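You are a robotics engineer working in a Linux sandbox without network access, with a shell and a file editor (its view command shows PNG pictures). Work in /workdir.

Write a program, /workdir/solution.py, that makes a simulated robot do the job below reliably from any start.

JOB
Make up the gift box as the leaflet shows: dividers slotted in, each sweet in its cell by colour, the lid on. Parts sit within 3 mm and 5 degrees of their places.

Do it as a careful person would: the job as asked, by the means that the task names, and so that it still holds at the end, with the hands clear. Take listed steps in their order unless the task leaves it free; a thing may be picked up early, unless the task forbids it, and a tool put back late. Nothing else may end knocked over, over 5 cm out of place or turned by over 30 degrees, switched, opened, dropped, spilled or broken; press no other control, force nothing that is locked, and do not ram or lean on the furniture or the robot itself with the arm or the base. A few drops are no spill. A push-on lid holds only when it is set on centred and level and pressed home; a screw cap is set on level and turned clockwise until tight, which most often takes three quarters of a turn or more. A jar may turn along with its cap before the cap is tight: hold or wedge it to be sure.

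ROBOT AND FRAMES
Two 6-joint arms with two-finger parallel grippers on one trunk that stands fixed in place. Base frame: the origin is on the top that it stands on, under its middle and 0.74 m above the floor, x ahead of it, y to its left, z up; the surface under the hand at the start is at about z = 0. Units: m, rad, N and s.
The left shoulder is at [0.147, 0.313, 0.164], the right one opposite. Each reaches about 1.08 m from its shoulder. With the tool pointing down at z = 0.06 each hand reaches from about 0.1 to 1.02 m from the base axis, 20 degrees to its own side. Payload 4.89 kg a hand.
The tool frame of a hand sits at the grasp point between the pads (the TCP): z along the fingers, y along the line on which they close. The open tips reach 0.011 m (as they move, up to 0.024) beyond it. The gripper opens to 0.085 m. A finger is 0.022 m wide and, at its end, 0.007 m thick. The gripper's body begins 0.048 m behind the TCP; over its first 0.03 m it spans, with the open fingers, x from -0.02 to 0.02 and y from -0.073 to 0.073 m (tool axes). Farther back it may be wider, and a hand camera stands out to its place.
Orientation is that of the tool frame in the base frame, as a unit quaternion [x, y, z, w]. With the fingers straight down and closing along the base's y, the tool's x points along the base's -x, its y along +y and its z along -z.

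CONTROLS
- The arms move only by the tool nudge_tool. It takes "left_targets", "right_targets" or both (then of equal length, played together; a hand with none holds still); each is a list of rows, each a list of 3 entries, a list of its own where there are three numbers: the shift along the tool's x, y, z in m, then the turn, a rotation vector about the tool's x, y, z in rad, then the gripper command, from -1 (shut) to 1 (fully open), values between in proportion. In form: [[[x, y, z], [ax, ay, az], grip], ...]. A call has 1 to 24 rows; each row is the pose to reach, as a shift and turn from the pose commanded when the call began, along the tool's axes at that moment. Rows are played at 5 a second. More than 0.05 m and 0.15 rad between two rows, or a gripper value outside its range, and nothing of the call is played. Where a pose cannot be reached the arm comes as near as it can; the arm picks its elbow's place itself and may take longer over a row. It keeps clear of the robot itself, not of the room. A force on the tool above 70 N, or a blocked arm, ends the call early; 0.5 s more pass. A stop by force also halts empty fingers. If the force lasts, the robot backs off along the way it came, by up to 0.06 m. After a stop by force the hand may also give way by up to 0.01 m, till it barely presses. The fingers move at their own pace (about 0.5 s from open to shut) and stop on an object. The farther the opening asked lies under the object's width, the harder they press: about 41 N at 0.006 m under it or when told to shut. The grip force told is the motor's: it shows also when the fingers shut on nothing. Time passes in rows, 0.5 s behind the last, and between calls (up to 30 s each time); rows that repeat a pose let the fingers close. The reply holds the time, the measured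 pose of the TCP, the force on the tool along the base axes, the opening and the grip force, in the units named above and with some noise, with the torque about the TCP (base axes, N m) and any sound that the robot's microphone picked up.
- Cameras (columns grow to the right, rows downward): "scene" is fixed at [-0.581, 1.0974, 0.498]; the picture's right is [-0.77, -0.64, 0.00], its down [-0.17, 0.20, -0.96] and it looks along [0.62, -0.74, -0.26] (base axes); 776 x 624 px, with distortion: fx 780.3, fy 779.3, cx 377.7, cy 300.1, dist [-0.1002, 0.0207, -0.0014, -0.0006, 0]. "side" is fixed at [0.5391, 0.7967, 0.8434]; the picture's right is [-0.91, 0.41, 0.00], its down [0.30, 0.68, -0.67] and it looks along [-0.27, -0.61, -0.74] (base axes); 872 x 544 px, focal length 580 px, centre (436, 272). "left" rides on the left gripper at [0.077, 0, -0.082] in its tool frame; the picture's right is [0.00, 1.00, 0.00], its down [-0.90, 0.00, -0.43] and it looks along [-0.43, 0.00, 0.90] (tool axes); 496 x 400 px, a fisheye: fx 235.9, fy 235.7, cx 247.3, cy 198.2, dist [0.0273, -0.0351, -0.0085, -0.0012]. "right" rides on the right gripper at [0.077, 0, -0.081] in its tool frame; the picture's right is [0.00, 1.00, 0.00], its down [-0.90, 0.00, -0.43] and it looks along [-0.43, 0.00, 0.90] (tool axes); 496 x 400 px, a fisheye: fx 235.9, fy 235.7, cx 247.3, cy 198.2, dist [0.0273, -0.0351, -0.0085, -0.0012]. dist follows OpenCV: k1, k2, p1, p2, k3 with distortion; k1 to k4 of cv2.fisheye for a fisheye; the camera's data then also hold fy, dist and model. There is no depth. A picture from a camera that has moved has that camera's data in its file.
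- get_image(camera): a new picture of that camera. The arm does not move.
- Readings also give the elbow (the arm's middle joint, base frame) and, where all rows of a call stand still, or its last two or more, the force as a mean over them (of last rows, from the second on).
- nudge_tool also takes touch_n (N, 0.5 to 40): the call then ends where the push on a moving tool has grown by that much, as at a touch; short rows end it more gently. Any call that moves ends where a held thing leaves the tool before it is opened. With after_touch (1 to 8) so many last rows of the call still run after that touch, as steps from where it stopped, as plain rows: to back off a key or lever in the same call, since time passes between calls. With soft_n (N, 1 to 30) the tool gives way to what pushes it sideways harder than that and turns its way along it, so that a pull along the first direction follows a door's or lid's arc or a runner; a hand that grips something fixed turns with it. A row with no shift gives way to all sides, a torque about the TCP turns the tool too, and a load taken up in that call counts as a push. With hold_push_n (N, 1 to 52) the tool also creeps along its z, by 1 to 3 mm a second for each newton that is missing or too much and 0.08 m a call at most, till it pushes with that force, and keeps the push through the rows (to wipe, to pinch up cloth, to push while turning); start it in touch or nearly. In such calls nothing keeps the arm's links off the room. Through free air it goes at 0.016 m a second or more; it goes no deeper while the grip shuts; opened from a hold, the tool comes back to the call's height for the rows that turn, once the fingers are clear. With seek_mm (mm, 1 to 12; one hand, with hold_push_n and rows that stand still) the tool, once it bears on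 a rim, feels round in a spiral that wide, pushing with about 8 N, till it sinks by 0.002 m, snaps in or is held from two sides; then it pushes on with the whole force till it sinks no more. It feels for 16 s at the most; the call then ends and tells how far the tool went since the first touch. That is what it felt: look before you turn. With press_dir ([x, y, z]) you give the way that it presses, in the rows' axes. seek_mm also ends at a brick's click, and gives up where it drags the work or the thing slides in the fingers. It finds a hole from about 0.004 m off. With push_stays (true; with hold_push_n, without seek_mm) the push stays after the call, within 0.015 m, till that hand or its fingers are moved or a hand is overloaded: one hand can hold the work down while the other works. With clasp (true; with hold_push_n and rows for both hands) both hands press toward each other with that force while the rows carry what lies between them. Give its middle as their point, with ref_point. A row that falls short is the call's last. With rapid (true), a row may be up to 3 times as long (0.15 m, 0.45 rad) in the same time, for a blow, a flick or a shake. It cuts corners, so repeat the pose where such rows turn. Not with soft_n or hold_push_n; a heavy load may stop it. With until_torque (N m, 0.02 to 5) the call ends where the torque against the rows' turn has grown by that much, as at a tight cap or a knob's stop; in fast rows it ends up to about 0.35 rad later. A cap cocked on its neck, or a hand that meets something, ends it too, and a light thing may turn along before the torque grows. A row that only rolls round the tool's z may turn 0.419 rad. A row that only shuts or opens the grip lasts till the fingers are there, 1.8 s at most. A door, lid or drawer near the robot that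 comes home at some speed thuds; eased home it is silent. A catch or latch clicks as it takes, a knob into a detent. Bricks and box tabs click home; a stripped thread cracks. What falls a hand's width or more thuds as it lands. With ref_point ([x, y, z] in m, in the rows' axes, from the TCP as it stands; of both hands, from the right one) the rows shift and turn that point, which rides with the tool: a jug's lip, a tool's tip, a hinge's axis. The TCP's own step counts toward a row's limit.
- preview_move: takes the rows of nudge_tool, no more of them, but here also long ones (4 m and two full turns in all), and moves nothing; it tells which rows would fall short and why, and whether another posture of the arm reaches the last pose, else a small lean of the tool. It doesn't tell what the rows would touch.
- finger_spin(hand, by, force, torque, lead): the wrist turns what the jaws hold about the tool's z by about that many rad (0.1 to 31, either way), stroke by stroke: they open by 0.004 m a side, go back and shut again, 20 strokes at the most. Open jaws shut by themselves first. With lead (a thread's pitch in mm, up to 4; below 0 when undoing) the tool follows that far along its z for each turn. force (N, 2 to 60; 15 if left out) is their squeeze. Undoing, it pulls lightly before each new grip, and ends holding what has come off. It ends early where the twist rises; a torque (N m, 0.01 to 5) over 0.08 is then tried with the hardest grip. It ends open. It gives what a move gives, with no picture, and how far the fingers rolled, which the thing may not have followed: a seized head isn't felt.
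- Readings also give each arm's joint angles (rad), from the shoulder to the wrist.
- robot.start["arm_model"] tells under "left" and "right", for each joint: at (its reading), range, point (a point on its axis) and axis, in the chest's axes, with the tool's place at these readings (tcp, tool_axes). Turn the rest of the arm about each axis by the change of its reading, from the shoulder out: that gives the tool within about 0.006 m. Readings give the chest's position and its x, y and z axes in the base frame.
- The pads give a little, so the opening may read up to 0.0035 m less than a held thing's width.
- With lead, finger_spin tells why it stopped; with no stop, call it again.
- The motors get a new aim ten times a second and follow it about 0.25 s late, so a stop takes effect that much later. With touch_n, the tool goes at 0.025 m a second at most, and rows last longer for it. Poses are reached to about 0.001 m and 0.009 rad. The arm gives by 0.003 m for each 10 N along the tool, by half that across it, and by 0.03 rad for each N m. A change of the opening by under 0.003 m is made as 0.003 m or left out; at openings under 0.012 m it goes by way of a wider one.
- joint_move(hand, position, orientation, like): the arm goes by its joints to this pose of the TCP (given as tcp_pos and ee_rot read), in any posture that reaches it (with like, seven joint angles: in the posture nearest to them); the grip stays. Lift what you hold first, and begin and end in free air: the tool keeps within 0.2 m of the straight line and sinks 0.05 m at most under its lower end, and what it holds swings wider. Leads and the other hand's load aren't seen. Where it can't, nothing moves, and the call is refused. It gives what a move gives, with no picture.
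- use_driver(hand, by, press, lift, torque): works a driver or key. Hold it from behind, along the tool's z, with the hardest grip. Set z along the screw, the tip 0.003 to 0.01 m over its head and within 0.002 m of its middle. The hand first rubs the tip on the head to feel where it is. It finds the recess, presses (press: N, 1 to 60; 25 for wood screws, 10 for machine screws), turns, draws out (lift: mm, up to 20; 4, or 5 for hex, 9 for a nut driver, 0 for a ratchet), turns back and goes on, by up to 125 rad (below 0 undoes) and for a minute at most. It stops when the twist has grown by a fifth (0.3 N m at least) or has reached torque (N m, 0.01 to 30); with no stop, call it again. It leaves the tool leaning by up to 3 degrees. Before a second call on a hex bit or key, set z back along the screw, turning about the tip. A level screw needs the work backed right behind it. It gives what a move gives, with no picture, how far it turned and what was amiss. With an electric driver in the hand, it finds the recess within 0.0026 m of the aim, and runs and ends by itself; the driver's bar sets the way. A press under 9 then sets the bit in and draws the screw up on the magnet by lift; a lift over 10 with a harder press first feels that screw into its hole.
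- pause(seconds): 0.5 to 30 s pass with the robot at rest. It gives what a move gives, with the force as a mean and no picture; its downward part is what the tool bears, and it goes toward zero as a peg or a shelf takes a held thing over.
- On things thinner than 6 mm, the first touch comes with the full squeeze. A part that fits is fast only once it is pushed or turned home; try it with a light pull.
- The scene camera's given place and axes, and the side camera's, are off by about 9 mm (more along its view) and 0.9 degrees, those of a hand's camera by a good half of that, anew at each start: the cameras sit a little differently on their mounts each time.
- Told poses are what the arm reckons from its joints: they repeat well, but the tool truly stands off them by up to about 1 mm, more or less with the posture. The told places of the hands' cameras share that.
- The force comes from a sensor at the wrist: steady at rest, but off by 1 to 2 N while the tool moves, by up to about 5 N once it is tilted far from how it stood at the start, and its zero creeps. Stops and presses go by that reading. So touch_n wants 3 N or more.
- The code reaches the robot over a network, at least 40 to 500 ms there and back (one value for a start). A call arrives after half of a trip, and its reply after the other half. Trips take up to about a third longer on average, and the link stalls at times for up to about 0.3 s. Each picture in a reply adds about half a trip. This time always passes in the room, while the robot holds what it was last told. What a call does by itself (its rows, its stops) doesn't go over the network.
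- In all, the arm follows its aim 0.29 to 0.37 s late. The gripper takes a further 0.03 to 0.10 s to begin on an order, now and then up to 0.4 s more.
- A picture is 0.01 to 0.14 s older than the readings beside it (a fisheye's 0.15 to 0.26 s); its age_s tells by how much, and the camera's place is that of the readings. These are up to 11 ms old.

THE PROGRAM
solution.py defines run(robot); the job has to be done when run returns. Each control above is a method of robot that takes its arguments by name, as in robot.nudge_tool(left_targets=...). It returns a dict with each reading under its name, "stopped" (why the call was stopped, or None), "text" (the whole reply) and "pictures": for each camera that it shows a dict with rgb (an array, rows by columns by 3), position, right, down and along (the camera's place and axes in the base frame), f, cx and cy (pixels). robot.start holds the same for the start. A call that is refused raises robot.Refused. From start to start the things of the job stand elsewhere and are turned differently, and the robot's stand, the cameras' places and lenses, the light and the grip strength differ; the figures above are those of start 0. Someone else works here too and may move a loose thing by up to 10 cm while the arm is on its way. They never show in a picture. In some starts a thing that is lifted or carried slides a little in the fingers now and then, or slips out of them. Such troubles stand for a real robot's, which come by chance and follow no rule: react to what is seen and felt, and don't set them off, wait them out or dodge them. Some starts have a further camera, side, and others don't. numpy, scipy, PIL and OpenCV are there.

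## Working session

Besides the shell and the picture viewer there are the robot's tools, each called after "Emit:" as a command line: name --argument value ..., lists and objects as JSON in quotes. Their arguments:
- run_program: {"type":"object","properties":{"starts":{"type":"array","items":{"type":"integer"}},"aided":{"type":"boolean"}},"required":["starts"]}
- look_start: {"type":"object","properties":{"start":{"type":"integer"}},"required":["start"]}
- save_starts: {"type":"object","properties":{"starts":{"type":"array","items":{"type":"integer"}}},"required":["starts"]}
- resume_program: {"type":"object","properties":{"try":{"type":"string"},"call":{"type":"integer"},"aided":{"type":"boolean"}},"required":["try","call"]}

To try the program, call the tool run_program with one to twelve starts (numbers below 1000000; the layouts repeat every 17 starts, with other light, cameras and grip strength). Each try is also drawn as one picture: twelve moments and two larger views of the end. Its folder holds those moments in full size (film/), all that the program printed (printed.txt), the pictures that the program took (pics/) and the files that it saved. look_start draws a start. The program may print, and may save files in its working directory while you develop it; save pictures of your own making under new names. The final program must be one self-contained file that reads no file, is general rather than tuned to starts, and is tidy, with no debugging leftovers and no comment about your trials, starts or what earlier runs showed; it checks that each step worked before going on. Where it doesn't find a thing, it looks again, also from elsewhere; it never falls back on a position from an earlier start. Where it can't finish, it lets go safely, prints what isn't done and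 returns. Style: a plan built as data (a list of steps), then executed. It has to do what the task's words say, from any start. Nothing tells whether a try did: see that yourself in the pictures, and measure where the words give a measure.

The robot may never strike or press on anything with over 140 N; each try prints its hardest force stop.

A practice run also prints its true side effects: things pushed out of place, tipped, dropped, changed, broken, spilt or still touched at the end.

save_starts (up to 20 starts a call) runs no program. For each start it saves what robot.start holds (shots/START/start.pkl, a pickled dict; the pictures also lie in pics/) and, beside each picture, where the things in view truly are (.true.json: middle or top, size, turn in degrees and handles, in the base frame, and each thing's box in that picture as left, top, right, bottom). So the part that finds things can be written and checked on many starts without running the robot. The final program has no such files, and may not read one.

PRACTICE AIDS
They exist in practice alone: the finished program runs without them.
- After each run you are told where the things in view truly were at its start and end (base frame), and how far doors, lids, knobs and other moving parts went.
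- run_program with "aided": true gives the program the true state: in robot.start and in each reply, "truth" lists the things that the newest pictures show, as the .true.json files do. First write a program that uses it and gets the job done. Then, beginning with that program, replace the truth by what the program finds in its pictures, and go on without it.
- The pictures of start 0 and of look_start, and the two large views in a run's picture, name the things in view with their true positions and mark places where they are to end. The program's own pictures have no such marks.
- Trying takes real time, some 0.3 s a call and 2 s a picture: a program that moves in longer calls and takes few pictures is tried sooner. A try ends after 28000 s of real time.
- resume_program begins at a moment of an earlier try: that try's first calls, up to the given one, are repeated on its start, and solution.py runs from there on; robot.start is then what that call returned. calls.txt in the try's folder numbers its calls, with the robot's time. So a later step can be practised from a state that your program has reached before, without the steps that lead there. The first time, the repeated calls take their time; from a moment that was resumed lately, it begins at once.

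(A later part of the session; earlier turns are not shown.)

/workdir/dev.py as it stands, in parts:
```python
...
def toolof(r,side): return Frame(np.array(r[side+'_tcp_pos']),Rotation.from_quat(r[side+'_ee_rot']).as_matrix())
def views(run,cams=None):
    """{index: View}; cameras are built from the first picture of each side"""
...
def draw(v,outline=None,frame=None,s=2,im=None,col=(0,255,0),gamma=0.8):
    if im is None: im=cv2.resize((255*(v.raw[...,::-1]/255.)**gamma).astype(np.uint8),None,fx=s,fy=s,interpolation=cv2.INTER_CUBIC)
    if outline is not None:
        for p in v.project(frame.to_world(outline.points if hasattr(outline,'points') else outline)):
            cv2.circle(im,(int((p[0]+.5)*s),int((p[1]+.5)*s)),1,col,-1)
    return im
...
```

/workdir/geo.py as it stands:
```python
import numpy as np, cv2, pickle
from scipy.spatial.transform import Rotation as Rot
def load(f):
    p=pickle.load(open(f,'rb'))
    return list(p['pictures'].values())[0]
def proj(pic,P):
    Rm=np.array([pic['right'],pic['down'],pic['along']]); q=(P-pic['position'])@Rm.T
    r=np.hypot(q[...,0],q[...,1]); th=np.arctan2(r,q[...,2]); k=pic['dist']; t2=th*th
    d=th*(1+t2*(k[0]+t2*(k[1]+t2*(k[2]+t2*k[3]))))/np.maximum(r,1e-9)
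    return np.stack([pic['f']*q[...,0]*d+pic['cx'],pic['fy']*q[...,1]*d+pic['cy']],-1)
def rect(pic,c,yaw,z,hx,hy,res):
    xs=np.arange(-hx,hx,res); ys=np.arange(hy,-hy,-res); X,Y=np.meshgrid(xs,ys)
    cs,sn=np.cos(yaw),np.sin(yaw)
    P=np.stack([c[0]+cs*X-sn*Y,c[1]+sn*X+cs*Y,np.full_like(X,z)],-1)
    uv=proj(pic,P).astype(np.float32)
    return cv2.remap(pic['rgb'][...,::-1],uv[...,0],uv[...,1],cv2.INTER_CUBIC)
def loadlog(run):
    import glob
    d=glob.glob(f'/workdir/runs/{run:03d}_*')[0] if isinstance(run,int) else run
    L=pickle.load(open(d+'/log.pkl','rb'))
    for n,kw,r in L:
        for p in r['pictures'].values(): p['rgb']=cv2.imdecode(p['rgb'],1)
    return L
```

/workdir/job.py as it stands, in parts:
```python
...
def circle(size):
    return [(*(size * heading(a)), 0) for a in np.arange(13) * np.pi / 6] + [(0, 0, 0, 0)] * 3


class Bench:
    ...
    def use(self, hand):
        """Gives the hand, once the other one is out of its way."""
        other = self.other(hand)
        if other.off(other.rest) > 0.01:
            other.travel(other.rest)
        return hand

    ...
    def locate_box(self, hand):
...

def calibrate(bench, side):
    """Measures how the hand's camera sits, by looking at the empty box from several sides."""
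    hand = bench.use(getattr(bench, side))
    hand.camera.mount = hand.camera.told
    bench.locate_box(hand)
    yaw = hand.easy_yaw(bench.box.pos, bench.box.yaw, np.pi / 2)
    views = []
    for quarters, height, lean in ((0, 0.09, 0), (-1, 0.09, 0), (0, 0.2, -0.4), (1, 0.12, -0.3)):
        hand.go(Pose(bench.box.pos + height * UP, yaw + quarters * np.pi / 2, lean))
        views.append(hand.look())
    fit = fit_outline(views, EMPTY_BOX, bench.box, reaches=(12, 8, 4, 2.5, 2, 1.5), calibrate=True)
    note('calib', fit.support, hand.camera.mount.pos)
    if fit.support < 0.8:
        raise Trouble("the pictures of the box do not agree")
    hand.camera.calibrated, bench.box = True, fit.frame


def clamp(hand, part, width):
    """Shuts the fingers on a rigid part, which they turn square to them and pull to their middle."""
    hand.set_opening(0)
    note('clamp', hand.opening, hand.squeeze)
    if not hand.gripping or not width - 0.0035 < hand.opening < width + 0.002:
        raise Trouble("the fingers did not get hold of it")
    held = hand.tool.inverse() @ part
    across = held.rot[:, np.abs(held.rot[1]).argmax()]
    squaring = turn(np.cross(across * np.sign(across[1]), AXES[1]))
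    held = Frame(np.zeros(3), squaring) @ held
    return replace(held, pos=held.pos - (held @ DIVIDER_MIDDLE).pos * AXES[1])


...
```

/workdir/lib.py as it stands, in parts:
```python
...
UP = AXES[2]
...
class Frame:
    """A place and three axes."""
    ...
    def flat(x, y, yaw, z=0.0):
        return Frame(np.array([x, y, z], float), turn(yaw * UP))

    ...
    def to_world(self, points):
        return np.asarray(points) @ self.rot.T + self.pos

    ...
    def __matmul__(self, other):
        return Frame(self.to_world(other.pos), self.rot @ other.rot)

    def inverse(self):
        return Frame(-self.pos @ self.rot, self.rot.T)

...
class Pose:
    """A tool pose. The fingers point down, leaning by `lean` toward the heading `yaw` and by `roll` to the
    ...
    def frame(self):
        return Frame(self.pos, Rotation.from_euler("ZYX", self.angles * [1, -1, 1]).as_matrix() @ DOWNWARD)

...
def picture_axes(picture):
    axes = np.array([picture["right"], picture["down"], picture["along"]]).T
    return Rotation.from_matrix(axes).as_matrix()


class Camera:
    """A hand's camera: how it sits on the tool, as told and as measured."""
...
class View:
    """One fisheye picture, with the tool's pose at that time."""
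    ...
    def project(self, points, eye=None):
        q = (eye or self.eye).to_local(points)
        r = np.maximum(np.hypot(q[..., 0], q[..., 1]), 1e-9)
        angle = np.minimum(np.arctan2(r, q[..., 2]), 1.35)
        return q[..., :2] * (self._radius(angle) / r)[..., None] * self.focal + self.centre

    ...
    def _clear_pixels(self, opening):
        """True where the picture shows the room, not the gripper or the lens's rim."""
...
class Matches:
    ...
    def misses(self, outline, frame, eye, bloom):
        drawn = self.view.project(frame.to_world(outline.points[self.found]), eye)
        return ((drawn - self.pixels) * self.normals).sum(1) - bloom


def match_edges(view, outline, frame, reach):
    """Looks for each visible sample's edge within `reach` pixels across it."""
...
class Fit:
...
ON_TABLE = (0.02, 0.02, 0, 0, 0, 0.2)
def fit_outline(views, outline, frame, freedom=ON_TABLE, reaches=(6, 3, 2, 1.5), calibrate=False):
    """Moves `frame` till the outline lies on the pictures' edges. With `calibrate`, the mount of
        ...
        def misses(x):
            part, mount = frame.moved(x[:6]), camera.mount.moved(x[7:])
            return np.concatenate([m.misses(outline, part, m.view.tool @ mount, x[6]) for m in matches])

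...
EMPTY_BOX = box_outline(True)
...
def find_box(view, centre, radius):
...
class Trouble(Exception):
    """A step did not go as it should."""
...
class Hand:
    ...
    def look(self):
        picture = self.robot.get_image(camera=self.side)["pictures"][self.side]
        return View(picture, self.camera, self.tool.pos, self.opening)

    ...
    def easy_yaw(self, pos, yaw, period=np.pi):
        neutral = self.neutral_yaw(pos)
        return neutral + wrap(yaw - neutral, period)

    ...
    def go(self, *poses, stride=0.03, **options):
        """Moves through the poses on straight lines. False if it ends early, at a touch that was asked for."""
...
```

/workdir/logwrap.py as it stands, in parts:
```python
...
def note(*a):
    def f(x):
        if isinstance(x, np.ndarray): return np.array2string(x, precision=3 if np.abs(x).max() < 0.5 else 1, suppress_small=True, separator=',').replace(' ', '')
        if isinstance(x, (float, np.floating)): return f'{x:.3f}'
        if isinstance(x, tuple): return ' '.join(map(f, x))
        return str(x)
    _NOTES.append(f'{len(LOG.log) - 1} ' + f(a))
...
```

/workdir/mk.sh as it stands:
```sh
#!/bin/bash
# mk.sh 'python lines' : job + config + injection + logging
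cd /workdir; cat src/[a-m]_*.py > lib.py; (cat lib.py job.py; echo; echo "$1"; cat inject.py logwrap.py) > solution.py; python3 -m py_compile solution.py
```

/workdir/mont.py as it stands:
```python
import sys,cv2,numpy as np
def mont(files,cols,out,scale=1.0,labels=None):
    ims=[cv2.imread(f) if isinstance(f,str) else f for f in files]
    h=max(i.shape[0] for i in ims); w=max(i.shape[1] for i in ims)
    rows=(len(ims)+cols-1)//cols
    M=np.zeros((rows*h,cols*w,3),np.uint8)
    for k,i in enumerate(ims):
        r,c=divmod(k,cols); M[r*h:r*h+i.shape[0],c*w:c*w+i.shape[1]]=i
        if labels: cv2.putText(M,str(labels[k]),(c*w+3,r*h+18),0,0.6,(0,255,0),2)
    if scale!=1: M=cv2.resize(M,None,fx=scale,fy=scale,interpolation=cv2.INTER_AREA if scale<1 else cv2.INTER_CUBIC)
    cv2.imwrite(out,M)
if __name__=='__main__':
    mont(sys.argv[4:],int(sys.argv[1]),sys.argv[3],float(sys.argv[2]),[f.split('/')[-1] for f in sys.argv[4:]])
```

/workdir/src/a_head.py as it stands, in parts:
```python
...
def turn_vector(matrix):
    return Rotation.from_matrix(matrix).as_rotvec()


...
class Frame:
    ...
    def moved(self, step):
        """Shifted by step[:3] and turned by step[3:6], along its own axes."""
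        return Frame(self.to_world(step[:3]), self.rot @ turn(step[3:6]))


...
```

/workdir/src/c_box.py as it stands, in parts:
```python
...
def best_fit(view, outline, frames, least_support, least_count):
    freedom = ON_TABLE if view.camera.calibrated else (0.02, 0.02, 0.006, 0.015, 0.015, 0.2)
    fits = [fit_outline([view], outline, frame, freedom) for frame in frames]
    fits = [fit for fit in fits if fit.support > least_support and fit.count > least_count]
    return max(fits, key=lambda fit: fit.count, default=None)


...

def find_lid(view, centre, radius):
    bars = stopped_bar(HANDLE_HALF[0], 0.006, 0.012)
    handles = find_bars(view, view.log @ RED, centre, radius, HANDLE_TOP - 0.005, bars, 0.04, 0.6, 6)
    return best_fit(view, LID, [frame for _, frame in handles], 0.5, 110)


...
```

View /workdir/v/a.png

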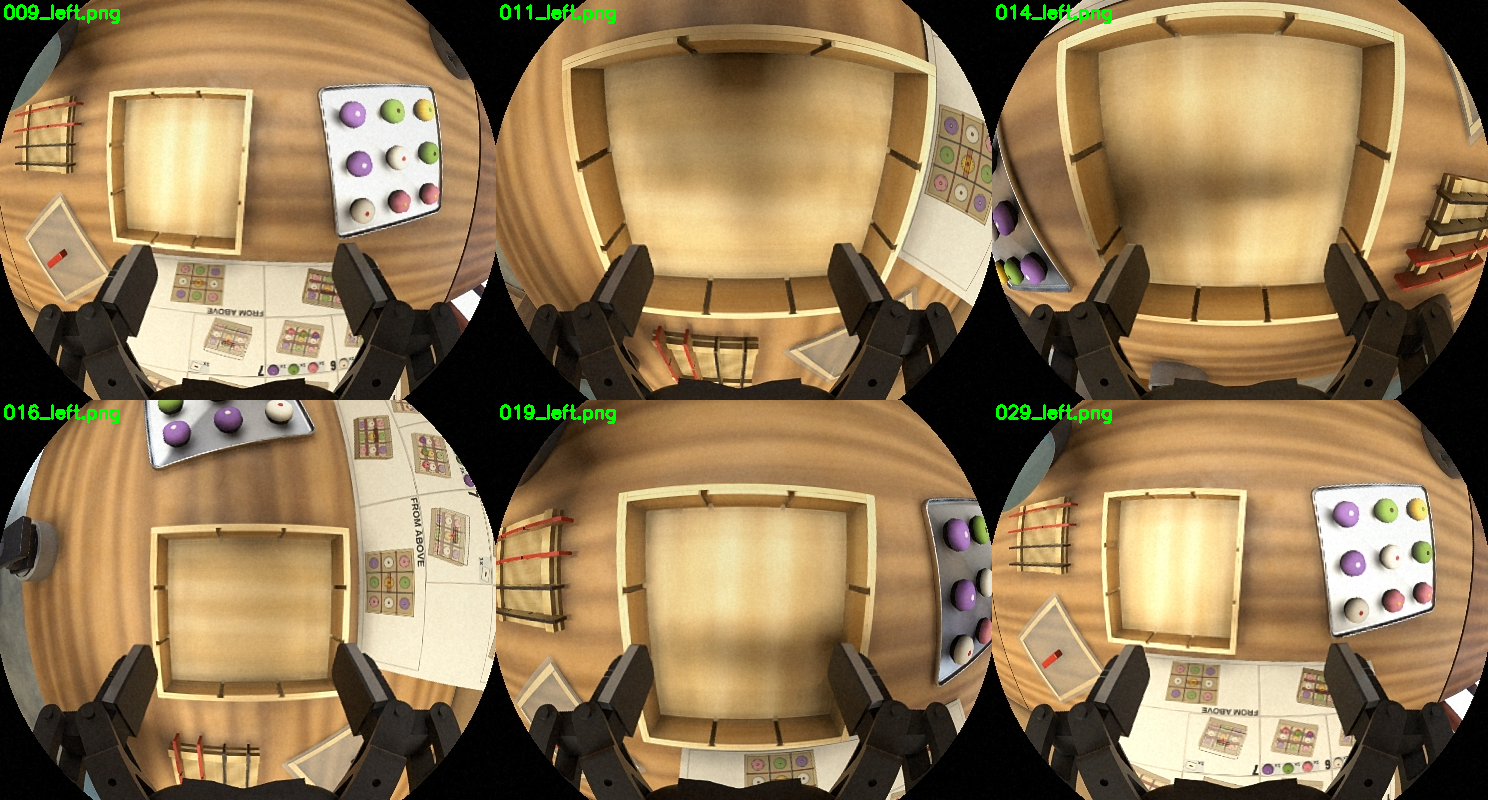

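```bash
cd /workdir && cat src/[a-m]_*.py > lib.py && cat >> dev.py <<'EOF'
def picviews(run,side,cam=None,opening=0.085):
    """views from the pics folder of a run without a log (nominal mount)"""
    import os
    out={}
    for fn in sorted(glob.glob(f'{run}/pics/*_{side}.json')):
        p=json.load(open(fn)); p['rgb']=cv2.imread(fn[:-4]+'png')[...,::-1].copy()
        eye=Frame(np.array(p['position']),picture_axes(p))
        if cam is None:
            told=Frame(np.array([0.077,0,-0.0815]),picture_axes(dict(right=[0,1,0],down=[-0.9023,0,-0.431],along=[-0.431,0,0.9023])))
            cam=Camera(p,eye@told.inverse())
        v=View(p,cam,(eye@cam.told.inverse()).pos,opening); v.raw=p['rgb']; v.opening=opening
        out[int(os.path.basename(fn).split('_')[0])]=v
    return out
EOF
cat > t3.py <<'EOF'
from dev import *
V=picviews('runs/027_start2001','left')
k=sorted(V)
f=find_box(V[9],(0.33,-0.03),0.25); print(f.frame.pos,f.frame.yaw,f.support,f.count)
box=Frame.flat(*f.frame.pos[:2],f.frame.yaw)
W=[V[i] for i in (11,14,16,19)]
fit=fit_outline(W,EMPTY_BOX,box,reaches=(12,8,4,2.5,2,1.5),calibrate=True)
print(fit.support,fit.count,fit.frame.pos,W[0].camera.told.inverse().__matmul__(W[0].camera.mount).pos*1000)
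ims=[]
for v in W:
    m=match_edges(v,EMPTY_BOX,fit.frame,1.5); r=m.misses(EMPTY_BOX,fit.frame,v.eye,0)
    im=draw(v,s=2)
    P=v.project(fit.frame.to_world(EMPTY_BOX.points))
    for i in m.visible:
        col=(0,0,255)
        if i in m.found:
            e=r[list(m.found).index(i)]; col=(0,255,0) if abs(e)<0.8 else (255,0,0)
        cv2.circle(im,(int((P[i,0]+.5)*2),int((P[i,1]+.5)*2)),2,col,-1)
    print(len(m.visible),len(m.found),np.percentile(r,[10,50,90]).round(2))
    ims.append(im)
mont(ims,2,'v/a.png',0.8)
EOF
python3 t3.py
```

```text
[ 0.33770832 -0.12971937  0.01154453] 3.0683660497278384 1.0 271
0.897196261682243 1344 [ 0.3436955  -0.12529169  0.        ] [ 1.16187694  0.38200842 11.84357051]
395 380 [-0.27  0.01  0.27]
378 366 [-0.68  0.    0.74]
406 398 [-0.33  0.03  0.36]
314 314 [-0.24  0.01  0.34]
```

View /workdir/v/a.png

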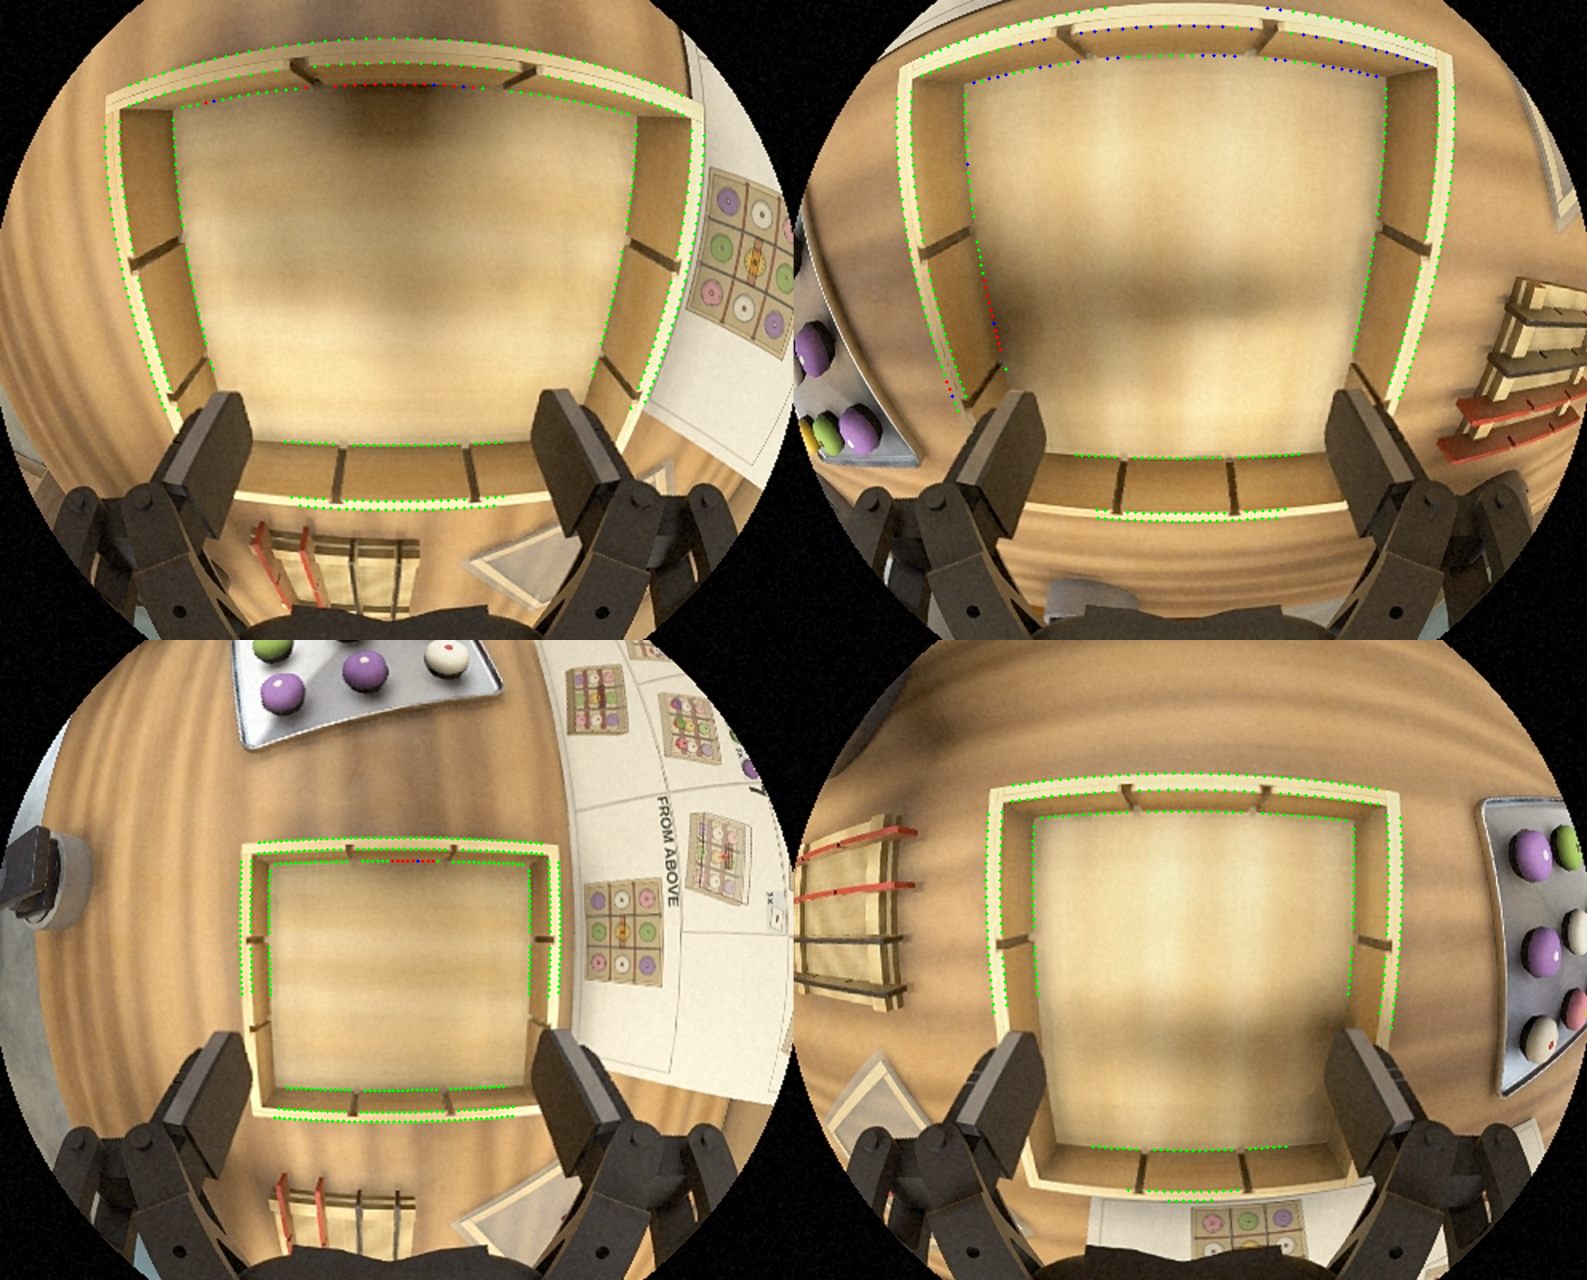

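Emit:
save_starts --starts '[2001]'

```text
shots/2001: start.pkl, pics/000_scene.true.json, pics/000_right.true.json, pics/000_left.true.json, pics/000_side.true.json
```

```bash
cd /workdir && cat > t3.py <<'EOF'
from dev import *
S=pickle.load(open('shots/2001/start.pkl','rb'))
cam=Camera(S['pictures']['left'],toolof(S,'left')); print(cam.told.pos,cam.told.rot)
V=picviews('runs/027_start2001','left',cam)
k=sorted(V)[1:]
for j in range(0,15,5):
    cam.mount=cam.told
    f=find_box(V[k[j]],(0.33,-0.03),0.25); print(f.frame.pos,f.frame.yaw,f.support,f.count)
    box=Frame.flat(*f.frame.pos[:2],f.frame.yaw)
    W=[V[i] for i in k[j+1:j+5]]
    for rep in range(2):
        fit=fit_outline(W,EMPTY_BOX,box,reaches=(12,8,4,2.5,2,1.5),calibrate=True); box=fit.frame
        d=cam.told.inverse()@cam.mount
        print('  ',fit.support,fit.count,fit.frame.pos,d.pos*1000,np.degrees(turn_vector(d.rot)))
EOF
python3 t3.py; grep -h calib runs/0[12]*/notes.txt | awk '{print $3}' | sort -n | awk '{a[NR]=$1} END{print NR, a[1],a[2],a[3],a[5],a[10],a[int(NR/2)],a[NR]}'
```

```text
[ 0.0778     -0.0005628  -0.08139904] [[ 2.89738902e-04 -9.02880776e-01 -4.29890940e-01]
 [ 9.99998961e-01 -3.45387802e-04  1.39938424e-03]
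 [-1.41195622e-03 -4.29890899e-01  9.02879738e-01]]
[ 0.33771036 -0.12971316  0.0115552 ] 3.0683703489821186 1.0 270
   0.9238914626075446 1396 [ 0.34377797 -0.12535748  0.        ] [ 1.12349709  0.45636422 11.88444915] [-0.49282439  0.34615482  0.25391121]
   0.9713905522288756 1460 [ 0.34389102 -0.12543958  0.        ] [ 1.02717523  0.56116689 11.95264619] [-0.48563282  0.37962346  0.38876749]
[ 0.33770016 -0.12903034  0.01130297] 3.0684511072767116 1.0 270
   0.942154255319149 1417 [ 0.34372522 -0.12560714  0.        ] [ 1.19920786  0.42963084 12.07029797] [-0.56297409  0.34529852  0.25163528]
   0.9428571428571428 1419 [ 0.34372625 -0.12560587  0.        ] [ 1.18775204  0.42970964 12.06911329] [-0.56307649  0.3480377   0.2526812 ]
[ 0.3378541  -0.12917433  0.01119573] 3.0682768889866447 1.0 271
   0.9483443708609272 1432 [ 0.34377278 -0.12546753  0.        ] [ 0.59107446  0.47224158 11.9236573 ] [-0.55714945  0.47590506 -0.02289191]
   0.9483785572468564 1433 [ 0.34377198 -0.12546781  0.        ] [ 0.59481428  0.47458399 11.92285682] [-0.5564989   0.4751281  -0.02325408]
175 0.095 0.127 0.162 0.898 0.905 0.945 0.977
```

```bash
cd /workdir && ./mk.sh 'BUDGET=60; FAULTS={}; SEED=1; ROWS=(2,3); PLAN=PLAN[:3]' && echo ok
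```

```text
ok
```

Emit:
run_program --starts '[2001]'

```text
start 2001: the program ran to its end; ended at 98 s after 60 calls; force stops 0; side effects: none; picture: runs/029_start2001/film.png
truly, at the start (base frame, m): wooden gift box middle [0.345, -0.125, 0.023], turned 175.0 degrees; long divider middle [0.215, -0.398, 0.02], turned -96.0 degrees; short divider middle [0.283, -0.406, 0.02], turned -96.0 degrees; long divider middle [0.249, -0.402, 0.02], turned -96.0 degrees; short divider middle [0.316, -0.409, 0.02], turned -96.0 degrees; pink mochi sweet middle [0.396, 0.228, 0.02], turned -80.0 degrees; green mochi sweet middle [0.31, 0.287, 0.02], turned -43.0 degrees; purple mochi sweet middle [0.264, 0.128, 0.02], turned -6.0 degrees; white mochi sweet middle [0.323, 0.214, 0.02], turned 31.0 degrees; yellow mochi sweet middle [0.237, 0.274, 0.02], turned 68.0 degrees; white mochi sweet middle [0.41, 0.155, 0.02], turned 105.0 degrees; purple mochi sweet middle [0.337, 0.142, 0.02], turned 142.0 degrees; green mochi sweet middle [0.251, 0.201, 0.02], turned 179.0 degrees; pink mochi sweet middle [0.383, 0.301, 0.02], turned -144.0 degrees; clear lid middle [0.512, -0.418, 0.016], turned -61.0 degrees; gift box leaflet middle [0.594, -0.005, 0.133], turned -94.0 degrees
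truly, at the end (base frame, m): wooden gift box middle [0.345, -0.125, 0.023], turned 175.0 degrees; long divider middle [0.215, -0.398, 0.02], turned -96.0 degrees; short divider middle [0.283, -0.406, 0.02], turned -96.0 degrees; long divider middle [0.249, -0.402, 0.02], turned -96.0 degrees; short divider middle [0.316, -0.409, 0.02], turned -96.0 degrees; pink mochi sweet middle [0.396, 0.228, 0.02], turned -80.0 degrees; green mochi sweet middle [0.31, 0.287, 0.02], turned -43.0 degrees; purple mochi sweet middle [0.264, 0.128, 0.02], turned -6.0 degrees; white mochi sweet middle [0.323, 0.214, 0.02], turned 31.0 degrees; yellow mochi sweet middle [0.237, 0.274, 0.02], turned 68.0 degrees; white mochi sweet middle [0.41, 0.155, 0.02], turned 105.0 degrees; purple mochi sweet middle [0.337, 0.142, 0.02], turned 142.0 degrees; green mochi sweet middle [0.251, 0.201, 0.02], turned 179.0 degrees; pink mochi sweet middle [0.383, 0.301, 0.02], turned -144.0 degrees; clear lid middle [0.512, -0.418, 0.016], turned -61.0 degrees; gift box leaflet middle [0.594, -0.005, 0.133], turned -94.0 degrees
look at the box with the left hand: the pictures of the box do not agree
look at the box with the left hand: the pictures of the box do not agree
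look at the box with the left hand: the pictures of the box do not agree
OVER BUDGET
```

```bash
cd /workdir && cp v/solution_027.py solution.py; cat runs/029_start2001/notes.txt; cat > t3.py <<'EOF'
from dev import *
V,cams,L=views('runs/029_start2001'); cam=cams['left']
k=sorted(V)
for i in k[:5]:
    p=L[i][2]['pictures']['left']; print(i,(np.array(p['position'])-V[i].eye.pos)*1000)
for j in range(0,15,5):
  for facing in (None,0):
    cam.mount=cam.told
    f=find_box(V[k[j]],(0.33,-0.03),0.25); print(f.frame.pos,f.frame.yaw,f.support,f.count)
    box=Frame.flat(*f.frame.pos[:2],f.frame.yaw)
    if facing is not None: box=box.facing(0)
    W=[V[i] for i in k[j+1:j+5]]
    for rep in range(2):
        fit=fit_outline(W,EMPTY_BOX,box,reaches=(12,8,4,2.5,2,1.5),calibrate=True); box=fit.frame
        d=cam.told.inverse()@cam.mount
        print('  ',fit.support,fit.count,fit.frame.pos,d.pos*1000,np.degrees(turn_vector(d.rot)))
EOF
python3 t3.py
```

```text
0 STEP clear the hands
4 STEP look at the box with the left hand
15 calib 0.530 [0.077,0.003,-0.075]
15 TROUBLE the pictures of the box do not agree
21 STEP look at the box with the left hand
32 calib 0.540 [0.075,0.002,-0.073]
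32 TROUBLE the pictures of the box do not agree
38 STEP look at the box with the left hand
49 calib 0.461 [0.078,0.004,-0.074]
49 TROUBLE the pictures of the box do not agree
55 STEP look at the box with the left hand
7 [ 0.10817669  0.02164787 -0.44862245]
9 [-0.53387315 -1.72612429 -0.07649768]
11 [-1.96183128 -0.76906541  0.01809985]
13 [-0.41037952 -1.53997506 -0.13394838]
15 [ 0.19309474 -0.22673475 -0.43995812]
[ 0.3375952  -0.12985035  0.01207552] 3.0681924135012535 1.0 272
   0.5344155844155845 823 [ 0.34057953 -0.12789199  0.        ] [ 3.23440748 -2.24335254  6.22776641] [-1.24179987 -0.11500794  0.56450599]
   0.9677206851119895 1469 [ 0.3446887  -0.12483898  0.        ] [ 1.33272231  1.44945003 12.40153217] [-0.51639339  0.4238315   0.22383808]
[ 0.3375952  -0.12985035  0.01207552] 3.0681924135012535 1.0 272
   0.5298701298701298 816 [ 0.34057836 -0.12789116  0.        ] [ 3.2518627  -2.24344017  6.22731653] [-1.24162631 -0.11984152  0.55185923]
   0.967699406723797 1468 [ 0.34468868 -0.12483917  0.        ] [ 1.33312695  1.44937238 12.4011936 ] [-0.51651103  0.42370452  0.22383424]
[ 0.33757533 -0.12919775  0.01160501] 3.0678206630510423 1.0 272
   0.5407697325505545 829 [ 0.34189587 -0.12693058  0.        ] [ 2.34618716 -1.23202961  8.26035642] [-1.02380616  0.1159019   0.30207837]
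   0.971542025148908 1468 [ 0.34465352 -0.12462788  0.        ] [ 1.33825915  1.34748725 12.63327251] [-0.49501533  0.42145031 -0.14806668]
[ 0.33757533 -0.12919775  0.01160501] 3.0678206630510423 1.0 272
   0.5401174168297456 828 [ 0.34190301 -0.12694474  0.        ] [ 2.3432931  -1.21274964  8.2555286 ] [-1.02166134  0.11950282  0.32709741]
   0.9715608465608465 1469 [ 0.34465372 -0.12462815  0.        ] [ 1.33741885  1.34603652 12.63357877] [-0.4954453   0.42157064 -0.14743468]
[ 0.3374437  -0.1292748   0.01153574] 3.068134608512337 1.0 271
   0.4586857514638907 705 [ 0.34043787 -0.12791252  0.        ] [ 4.33578441 -3.37354241  6.3227233 ] [-1.45990306 -0.32928892  1.47579797]
   0.9259259259259259 1400 [ 0.34479369 -0.12501274  0.        ] [ 2.04287417  0.77747851 12.57069944] [-0.67920405  0.27855541  0.24633432]
[ 0.3374437  -0.1292748   0.01153574] 3.068134608512337 1.0 271
   0.46063760572543916 708 [ 0.34043934 -0.12789398  0.        ] [ 4.32681735 -3.38925812  6.33354832] [-1.46250765 -0.32784776  1.44558726]
   0.9252645502645502 1399 [ 0.34479365 -0.12501299  0.        ] [ 2.04490812  0.77596078 12.5713825 ] [-0.67951057  0.27815797  0.2462869 ]
```

```bash
cd /workdir && cat > t3.py <<'EOF'
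from dev import *
import time,os
sets=[]
runs=sorted(glob.glob('runs/02[0-69]_start*'))
seen=set()
for run in runs:
    s=run.split('start')[1]
    if s in seen or not os.path.exists(run+'/notes.txt'): continue
    notes=[l.split() for l in open(run+'/notes.txt')]
    cal=[int(w[0]) for w in notes if len(w)>2 and w[1]=='calib']
    if not cal: continue
    seen.add(s)
    L=loadlog(run)[:max(cal[:3])+1]; cams={}; V={}
    for i,(n,kw,r) in enumerate(L):
        if 'left_tcp_pos' in r: last=r
        for side,p in r['pictures'].items():
            if side not in ('left','right'): continue
            if side not in cams: cams[side]=Camera(p,toolof(last,side))
            if n=='get_image': V[i]=(side,p,last[side+'_tcp_pos'],last[side+'_width'])
    done=set()
    for c in cal[:3]:
        k=[i for i in sorted(V) if i<=c][-5:]; side=V[k[0]][0]
        if side in done or any(V[i][0]!=side for i in k): continue
        cam=cams[side]; cam.mount=cam.told
        W=[View(V[i][1],cam,V[i][2],V[i][3]) for i in k]
        f=find_box(W[0],(0.33,-0.03),0.25)
        if not f: continue
        box=Frame.flat(*f.frame.pos[:2],f.frame.yaw)
        for rep in range(2):
            fit=fit_outline(W[1:],EMPTY_BOX,box,reaches=(12,8,4,2.5,2,1.5),calibrate=True); box=fit.frame
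        d=cam.told.inverse()@cam.mount
        print(run,side,round(fit.support,2),(d.pos*1000).round(1),np.degrees(turn_vector(d.rot)).round(2),round(f.frame.pos[2]*1000,1))
        if fit.support>0.85:
            done.add(side); sets.append((run,cam,cam.mount,box,[(dict(V[i][1],rgb=cv2.imencode('.png',V[i][1]['rgb'])[1]),V[i][2],V[i][3]) for i in k]))
pickle.dump(sets,open('v/calib.pkl','wb')); print(len(sets))
EOF
python3 t3.py
```

```text
runs/021_start0 left 0.96 [ 1.1 -0.1  0.5] [ 0.41  0.99 -0.06] -0.7
runs/021_start0 right 0.95 [-3.4  2.3 -2.7] [-0.36  0.21  0.01] -4.1
runs/021_start1 left 0.94 [ 2.5 -8.7  5. ] [ 0.01 -0.17  0.07] 6.8
runs/021_start1 right 0.94 [5.8 4.5 1.5] [-0.01 -0.7  -0.58] 0.9
runs/021_start12 left 0.94 [-4.6  5.1  6.4] [-0.32 -0.2  -0.99] 4.0
runs/021_start12 right 0.93 [ 0.8 -1.1 -8. ] [-0.17  0.36 -0.22] -7.5
runs/021_start13 left 0.94 [ 0.2 -3.9  1.4] [-0.45  0.39 -0.3 ] 1.4
runs/021_start13 right 0.92 [0.2 1.4 0.3] [-0.13 -0.32 -0.03] -0.1
runs/021_start14 left 0.96 [-3.3  1.2 -2.6] [-0.26  0.46 -0.77] -2.9
runs/021_start14 right 0.95 [ 6.9  2.4 -9.2] [-0.28 -0.01  0.07] -10.3
runs/021_start2 left 0.92 [ 3.1  0.8 -3.8] [ 0.09  0.41 -0.24] -4.8
runs/021_start2 right 0.9 [-5.3 -2.9 -0.1] [-0.24  0.34 -0.61] 0.4
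runs/021_start3 left 0.96 [-0.5 -0.8  2.8] [-0.1  -0.31  0.02] 2.5
runs/021_start3 right 0.94 [ 4.5  2.6 -6.7] [0.19 0.08 0.23] -7.5
runs/021_start4 left 0.96 [ 0.5  3.2 -6. ] [ 0.1  -0.11 -0.03] -7.3
runs/021_start4 right 0.93 [-4.  -3.3  5.5] [-0.48 -0.05 -0.53] 5.1
runs/021_start5 left 0.95 [ 2.4 -5.9 -3.8] [-0.25  0.13 -0.26] -2.8
runs/021_start5 right 0.94 [-1.  -0.1  2.7] [-0.46  0.08 -0.9 ] 2.1
runs/021_start7 left 0.95 [-2.1  0.1 -9.6] [-0.58 -0.09 -0.19] -9.5
runs/021_start7 right 0.93 [ 3.5 -2.7 -9.2] [ 0.16  0.09 -0.8 ] -8.6
runs/021_start8 left 0.95 [-2.4 -5.1 15. ] [-0.78 -0.43 -0.72] 14.2
runs/021_start8 right 0.92 [7.4 0.9 1.8] [ 0.19 -0.05 -0.35] 1.6
runs/021_start9 left 0.96 [ 0.3  0.1 -2.3] [ 0.07  0.35 -0.71] -2.1
runs/021_start9 right 0.95 [ 2.2 -5.3 -7.1] [0.25 0.03 0.23] -5.9
runs/022_start101 left 0.96 [-3.4 -3.1 -9.9] [-0.1   0.32  0.02] -9.5
runs/022_start101 right 0.96 [1.5 7.8 5.3] [-0.39  0.1  -0.11] 3.2
runs/022_start102 left 0.96 [ 1.4  0.5 -3.2] [ 0.08 -0.15 -0.17] -3.4
runs/022_start102 right 0.94 [1.  2.9 0.8] [0.21 0.15 0.15] -0.6
runs/022_start103 left 0.95 [ -5.1  -1.8 -10.4] [-0.22  0.81  0.13] -10.7
runs/022_start103 right 0.9 [-1.4  6.1 -1.7] [-0.05  0.19 -0.8 ] -3.4
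runs/022_start104 left 0.93 [  2.8   0.  -11.1] [-0.08  0.04 -0.4 ] -11.0
runs/022_start104 right 0.93 [ 2.5 -3.9  2.7] [ 0.08 -0.31 -0.49] 3.7
runs/023_start10 left 0.95 [-1.8  3.5  8.4] [-0.26 -0.39 -0.08] 7.3
runs/023_start10 right 0.94 [1.  0.3 3.5] [-0.22 -0.22 -0.17] 3.0
runs/023_start11 left 0.94 [ 3.6 -2.7  4. ] [-0.01  0.41  0.06] 4.3
runs/023_start11 right 0.95 [-1.1  4.2 -6.6] [-0.13  0.47  0.4 ] -7.8
runs/023_start15 left 0.96 [ 4.3 -0.   3.1] [-0.23  0.49 -0.52] 2.0
runs/023_start15 right 0.93 [-1.1  3.9  0.4] [-0.02 -0.15 -0.49] -0.7
runs/023_start6 left 0.97 [-4.  -5.1  2.3] [-0.4   0.16 -0.64] 3.0
runs/023_start6 right 0.94 [ 2.   4.  -1.7] [-0.12  0.23  0.04] -2.6
runs/029_start2001 left 0.97 [ 1.3  1.4 12.4] [-0.52  0.42  0.22] 12.1
41
```

```bash
cd /workdir && cat > t4.py <<'EOF'
from dev import *
import time
sets=pickle.load(open('v/calib.pkl','rb')); rnd=np.random.default_rng(1)
R=(12,8,4,2.5,2,1.5)
def A(W,box): return fit_outline(W[1:],EMPTY_BOX,box,reaches=R,calibrate=True)
def B(W,box): return fit_outline(W[1:],EMPTY_BOX,A(W,box).frame,reaches=R,calibrate=True)
def C(W,box):
    f=fit_outline(W[3:4],EMPTY_BOX,box,reaches=(12,8,4,3),calibrate=True)
    return fit_outline(W[1:],EMPTY_BOX,f.frame,reaches=(12,12,8,8,4,2.5,2,1.5),calibrate=True)
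def D(W,box): return fit_outline(W[1:],EMPTY_BOX,box,reaches=(20,16,12,12,8,8,6,4,2.5,2,1.5),calibrate=True)
def E(W,box): return fit_outline(W[1:],EMPTY_BOX,B(W,box).frame,reaches=R,calibrate=True)
res={k:[] for k in 'ABCDE'}; nb=0; t0=time.time()
for run,cam,mount,box0,raw in sets:
    told=cam.told
    W=[View(dict(p,rgb=cv2.imdecode(p['rgb'],1)),cam,t,o) for p,t,o in raw]
    for rep in range(3):
        step=rnd.normal(size=6)*[.007,.007,.013,.012,.012,.016]
        wrong=mount.moved(step); cam.mount=wrong
        f=find_box(W[0],(0.33,-0.03),0.25)
        if not f: nb+=1; print('no box',(step[:3]*1000).round()); continue
        box=Frame.flat(*f.frame.pos[:2],f.frame.yaw)
        for name,fn in zip('ABCDE',(A,B,C,D,E)):
            cam.mount=wrong; fit=fn(W,box); e=np.linalg.norm(cam.mount.pos-mount.pos)*1000
            res[name].append((fit.support,e))
            if name in 'CDE' and (fit.support<0.85 or e>1): print(name,run,(step[:3]*1000).round(),round(fit.support,2),round(e,1))
for k,v in res.items():
    v=np.array(v); print(k,len(v),'fail',(v[:,0]<0.8).sum(),'passed but >1mm',((v[:,0]>=0.8)&(v[:,1]>1)).sum(),'max',v[v[:,0]>=0.8,1].max().round(2))
print(nb,time.time()-t0)
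EOF
python3 t4.py
```

```text
C runs/021_start0 [-19. -13.  -2.] 0.59 16.7
D runs/021_start0 [-19. -13.  -2.] 0.59 16.7
E runs/021_start0 [-19. -13.  -2.] 0.59 16.7
C runs/021_start0 [15. -8. -5.] 0.57 11.6
D runs/021_start0 [15. -8. -5.] 0.57 11.8
E runs/021_start0 [15. -8. -5.] 0.57 11.8
E runs/021_start1 [ -4. -12.   2.] 0.58 19.7
E runs/021_start1 [4. 6. 4.] 0.66 9.1
C runs/021_start1 [  2.   5. -21.] 0.35 24.3
D runs/021_start1 [  2.   5. -21.] 0.4 19.3
E runs/021_start1 [  2.   5. -21.] 0.37 26.5
E runs/021_start12 [ 6.  2. -1.] 0.67 9.8
C runs/021_start13 [ 11. -11. -32.] 0.3 36.0
D runs/021_start13 [ 11. -11. -32.] 0.36 41.3
E runs/021_start13 [ 11. -11. -32.] 0.34 37.2
C runs/021_start14 [ -8.   1. -28.] 0.38 20.5
D runs/021_start14 [ -8.   1. -28.] 0.38 20.2
E runs/021_start14 [ -8.   1. -28.] 0.37 19.5
C runs/021_start14 [-12.   6.  -7.] 0.52 11.3
E runs/021_start2 [  3.   1. -12.] 0.5 11.5
C runs/021_start2 [  7. -19.   1.] 0.51 21.7
E runs/021_start2 [  7. -19.   1.] 0.5 11.5
no box [ 4. -7. 24.]
C runs/021_start4 [ -4.   2. -32.] 0.31 20.7
D runs/021_start4 [ -4.   2. -32.] 0.33 20.5
E runs/021_start4 [ -4.   2. -32.] 0.34 34.2
no box [  6.  -0. -23.]
C runs/021_start5 [-12.  10.  -1.] 0.53 15.6
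D runs/021_start5 [-12.  10.  -1.] 0.51 14.8
E runs/021_start5 [-12.  10.  -1.] 0.48 13.0
C runs/021_start7 [  3.  11. -30.] 0.35 11.7
D runs/021_start7 [  3.  11. -30.] 0.3 26.8
E runs/021_start7 [  3.  11. -30.] 0.34 24.8
E runs/021_start7 [-4.  6. -0.] 0.56 11.4
C runs/021_start8 [ 5. -9.  6.] 0.45 11.8
C runs/021_start8 [ -4.   9. -18.] 0.21 20.7
no box [ -3.  14. -21.]
C runs/021_start9 [  8.  -7. -30.] 0.46 17.2
D runs/021_start9 [  8.  -7. -30.] 0.38 20.6
E runs/021_start9 [  8.  -7. -30.] 0.43 20.8
C runs/021_start9 [-8.  7. 11.] 0.57 14.2
E runs/021_start9 [-8.  7. 11.] 0.57 14.2
C runs/022_start101 [12.  1. -3.] 0.33 17.8
E runs/022_start101 [ 1. 13.  1.] 0.58 13.1
C runs/022_start101 [11.  5. -5.] 0.58 13.1
C runs/022_start103 [-9. -4. 22.] 0.32 36.6
D runs/022_start103 [-9. -4. 22.] 0.32 25.2
E runs/022_start103 [-9. -4. 22.] 0.34 24.6
C runs/022_start103 [-11.  11.  30.] 0.29 30.7
D runs/022_start103 [-11.  11.  30.] 0.29 30.8
E runs/022_start103 [-11.  11.  30.] 0.29 30.8
C runs/022_start103 [-10. -14. -17.] 0.46 11.0
D runs/022_start103 [-10. -14. -17.] 0.46 11.0
E runs/022_start103 [-10. -14. -17.] 0.46 11.0
C runs/022_start103 [ 2. -9.  7.] 0.47 14.5
E runs/022_start103 [ 2. -9.  7.] 0.3 13.0
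C runs/022_start104 [ -5. -10.  12.] 0.58 9.5
C runs/022_start104 [ 3. 13.  9.] 0.56 11.4
C runs/023_start10 [-13.  -9.  -2.] 0.37 13.0
E runs/023_start10 [-13.  -9.  -2.] 0.36 13.9
C runs/023_start10 [ -7.   1. -40.] 0.26 22.6
D runs/023_start10 [ -7.   1. -40.] 0.32 20.0
E runs/023_start10 [ -7.   1. -40.] 0.34 18.0
C runs/023_start10 [-6.  5. 25.] 0.36 20.0
D runs/023_start10 [-6.  5. 25.] 0.33 20.9
E runs/023_start10 [-6.  5. 25.] 0.3 28.4
C runs/023_start11 [ 5.  3. 22.] 0.27 38.0
D runs/023_start11 [ 5.  3. 22.] 0.28 23.8
E runs/023_start11 [ 5.  3. 22.] 0.28 25.1
E runs/023_start11 [ 0.  8. -9.] 0.53 12.6
D runs/023_start15 [-4.  7.  2.] 0.55 13.6
E runs/023_start15 [-4.  7.  2.] 0.55 13.6
C runs/023_start15 [ -2. -15.   2.] 0.59 11.9
E runs/023_start15 [ -2. -15.   2.] 0.59 11.8
C runs/023_start6 [-25. -14.  -7.] 0.18 31.4
D runs/023_start6 [-25. -14.  -7.] 0.47 27.1
E runs/023_start6 [-25. -14.  -7.] 0.4 31.2
C runs/023_start6 [-16.  14. -14.] 0.49 13.2
C runs/029_start2001 [ 7. 12. -5.] 0.76 6.3
no box [-4. -7. 13.]
A 119 fail 47 passed but >1mm 0 max 0.2
B 119 fail 34 passed but >1mm 0 max 0.21
C 119 fail 30 passed but >1mm 0 max 0.2
D 119 fail 17 passed but >1mm 0 max 0.2
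E 119 fail 29 passed but >1mm 0 max 0.21
4 220.6446361541748
```

```bash
cd /workdir && python3 - <<'EOF'
s=open('job.py').read()
old=s[s.index("def calibrate(bench, side):"):s.index("def clamp(hand")]
new='''def calibrate(bench, side):
    """Measures how the hand's camera sits, by looking at the empty box from several sides."""
    hand = bench.use(getattr(bench, side))
    hand.camera.mount = hand.camera.told
    bench.locate_box(hand)
    yaw = hand.easy_yaw(bench.box.pos, bench.box.yaw, np.pi / 2)
    views = []
    for quarters, height, lean in ((0, 0.09, 0), (-1, 0.09, 0), (0, 0.2, -0.4), (1, 0.12, -0.3)):
        hand.go(Pose(bench.box.pos + height * UP, yaw + quarters * np.pi / 2, lean))
        views.append(hand.look())
    box = fit_mount(views, bench.box.pos)
    if not box:
        raise Trouble("the pictures of the box do not agree")
    note('calib', 0.9, hand.camera.mount.pos)
    hand.camera.calibrated, bench.box = True, box.facing(bench.box.yaw)


'''
s=s.replace(old,new); open('job.py','w').write(s)
s=open('src/c_box.py').read()
s=s.replace('''    freedom = ON_TABLE if view.camera.calibrated else (0.02, 0.02, 0.006, 0.015, 0.015, 0.2)
    fits = [fit_outline([view], outline, frame, freedom) for frame in frames]
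''','''    loosely = () if view.camera.calibrated else ((0.02, 0.02, 0.01, 0.015, 0.015, 0.2), (9, 6, 6, 3, 2, 1.5))
    fits = [fit_outline([view], outline, frame, *loosely) for frame in frames]
''')
s=s.replace('''def find_lid(view''','''def fit_mount(views, place):
    """Fits the camera's mount to pictures of the empty box, and gives the box's frame if they agree. The highest
    picture tells how far the camera is off in height; how far it is off sideways is guessed till they do."""
    camera = views[0].camera
    highest = max(views, key=lambda view: view.tool.pos[2])
    rough = find_box(highest, place, 0.06)
    for x, y in sorted(product(0.007 * np.arange(-2, 3), repeat=2), key=np.linalg.norm) if rough else ():
        shift = np.array([x, y, -rough.frame.pos[2]])
        camera.mount = replace(camera.told, pos=camera.told.pos + shift @ highest.tool.rot)
        guess = Frame.flat(*(rough.frame.pos + shift)[:2], rough.frame.yaw)
        fit = fit_outline(views, EMPTY_BOX, guess, reaches=(16, 12, 8, 8, 4, 2.5, 2, 1.5), calibrate=True)
        if fit.support > 0.8:
            return fit_outline(views, EMPTY_BOX, fit.frame, reaches=(3, 2, 1.5), calibrate=True).frame
    camera.mount = camera.told
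    return None


def find_lid(view''')
open('src/c_box.py','w').write(s)
EOF
cat src/[a-m]_*.py > lib.py
cat > t4.py <<'EOF'
from dev import *
import time,dataclasses
sets=pickle.load(open('v/calib.pkl','rb')); rnd=np.random.default_rng(1)
nb=0; t0=time.time(); out=[]
for run,cam,mount,box0,raw in sets:
    told=cam.told
    W=[View(dict(p,rgb=cv2.imdecode(p['rgb'],1)),cam,t,o) for p,t,o in raw]
    for rep in range(3):
        step=rnd.normal(size=6)*[.007,.007,.013,.012,.012,.016]
        wrong=mount.moved(step); cam.mount=cam.told=wrong
        for v in W: v.clear=v._clear_pixels(0.085)
        f=find_box(W[0],(0.33,-0.03),0.25)
        if not f: nb+=1; print('no box',run,(step[:3]*1000).round())
        t1=time.time(); b=fit_mount(W[1:],box0.pos+[0.01,0.01,0]); e=np.linalg.norm(cam.mount.pos-mount.pos)*1000
        out.append((b is not None,e,time.time()-t1))
        if b is None or e>0.5: print(run,(step[:3]*1000).round(),np.degrees(step[3:]).round(1),b is not None,round(e,1),round(time.time()-t1,1))
o=np.array(out); print(len(o),o[:,0].sum(),np.percentile(o[:,2],[50,90,100]),nb)
EOF
python3 t4.py
```

```text
runs/021_start1 [  2.   5. -21.] [ 0.2  0.8 -0.3] False 22.1 4.7
runs/021_start13 [ 11. -11. -32.] [ 0.4  1.8 -0.9] False 35.4 5.3
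runs/021_start14 [ -8.   1. -28.] [-0.   0.6 -0.2] False 29.0 5.0
runs/021_start2 [ -5.   1. -20.] [ 0.1 -0.3  1.1] False 20.9 5.0
no box runs/021_start2 [ 4. -7. 24.]
runs/021_start2 [ 4. -7. 24.] [ 1.4 -0.7  0.3] False 25.2 0.4
runs/021_start4 [ -4.   2. -32.] [ 2.1 -0.5 -0.7] False 32.3 4.7
runs/021_start4 [  6.  -0. -23.] [ 0.4  0.6 -0.4] False 23.9 4.9
runs/021_start7 [  3.  11. -30.] [ 0.2 -0.8  0.5] False 31.9 4.1
runs/021_start9 [ -3.  14. -21.] [0.4 0.6 0.3] False 25.2 4.3
runs/021_start9 [  8.  -7. -30.] [ 0.5 -0.8 -0.3] False 31.6 5.3
runs/022_start103 [-9. -4. 22.] [-0.9 -0.6 -0.1] False 24.0 5.5
runs/022_start103 [-11.  11.  30.] [-0.5  0.   1.3] False 33.6 0.3
runs/023_start10 [-6.  5. 25.] [0.3 0.2 1.7] False 25.8 6.0
runs/023_start11 [ 5.  3. 22.] [ 0.5 -0.2 -0.6] False 23.1 0.3
runs/023_start11 [ -2.  12. -24.] [-0.3  0.7 -0.8] False 27.3 4.5
runs/023_start11 [ 0.  8. -9.] [-1.  -1.2 -1.5] True 0.5 0.6
runs/023_start15 [ -3.  -4. -19.] [-0.3  0.7 -2. ] False 19.2 5.6
runs/023_start6 [ -5. -10. -22.] [-0.4 -0.4 -0.6] False 24.6 5.0
runs/029_start2001 [-4. -7. 13.] [ 0.6  0.9 -0. ] False 15.1 0.3
123 105.0 [0.58607936 4.44932628 6.02430701] 1
```

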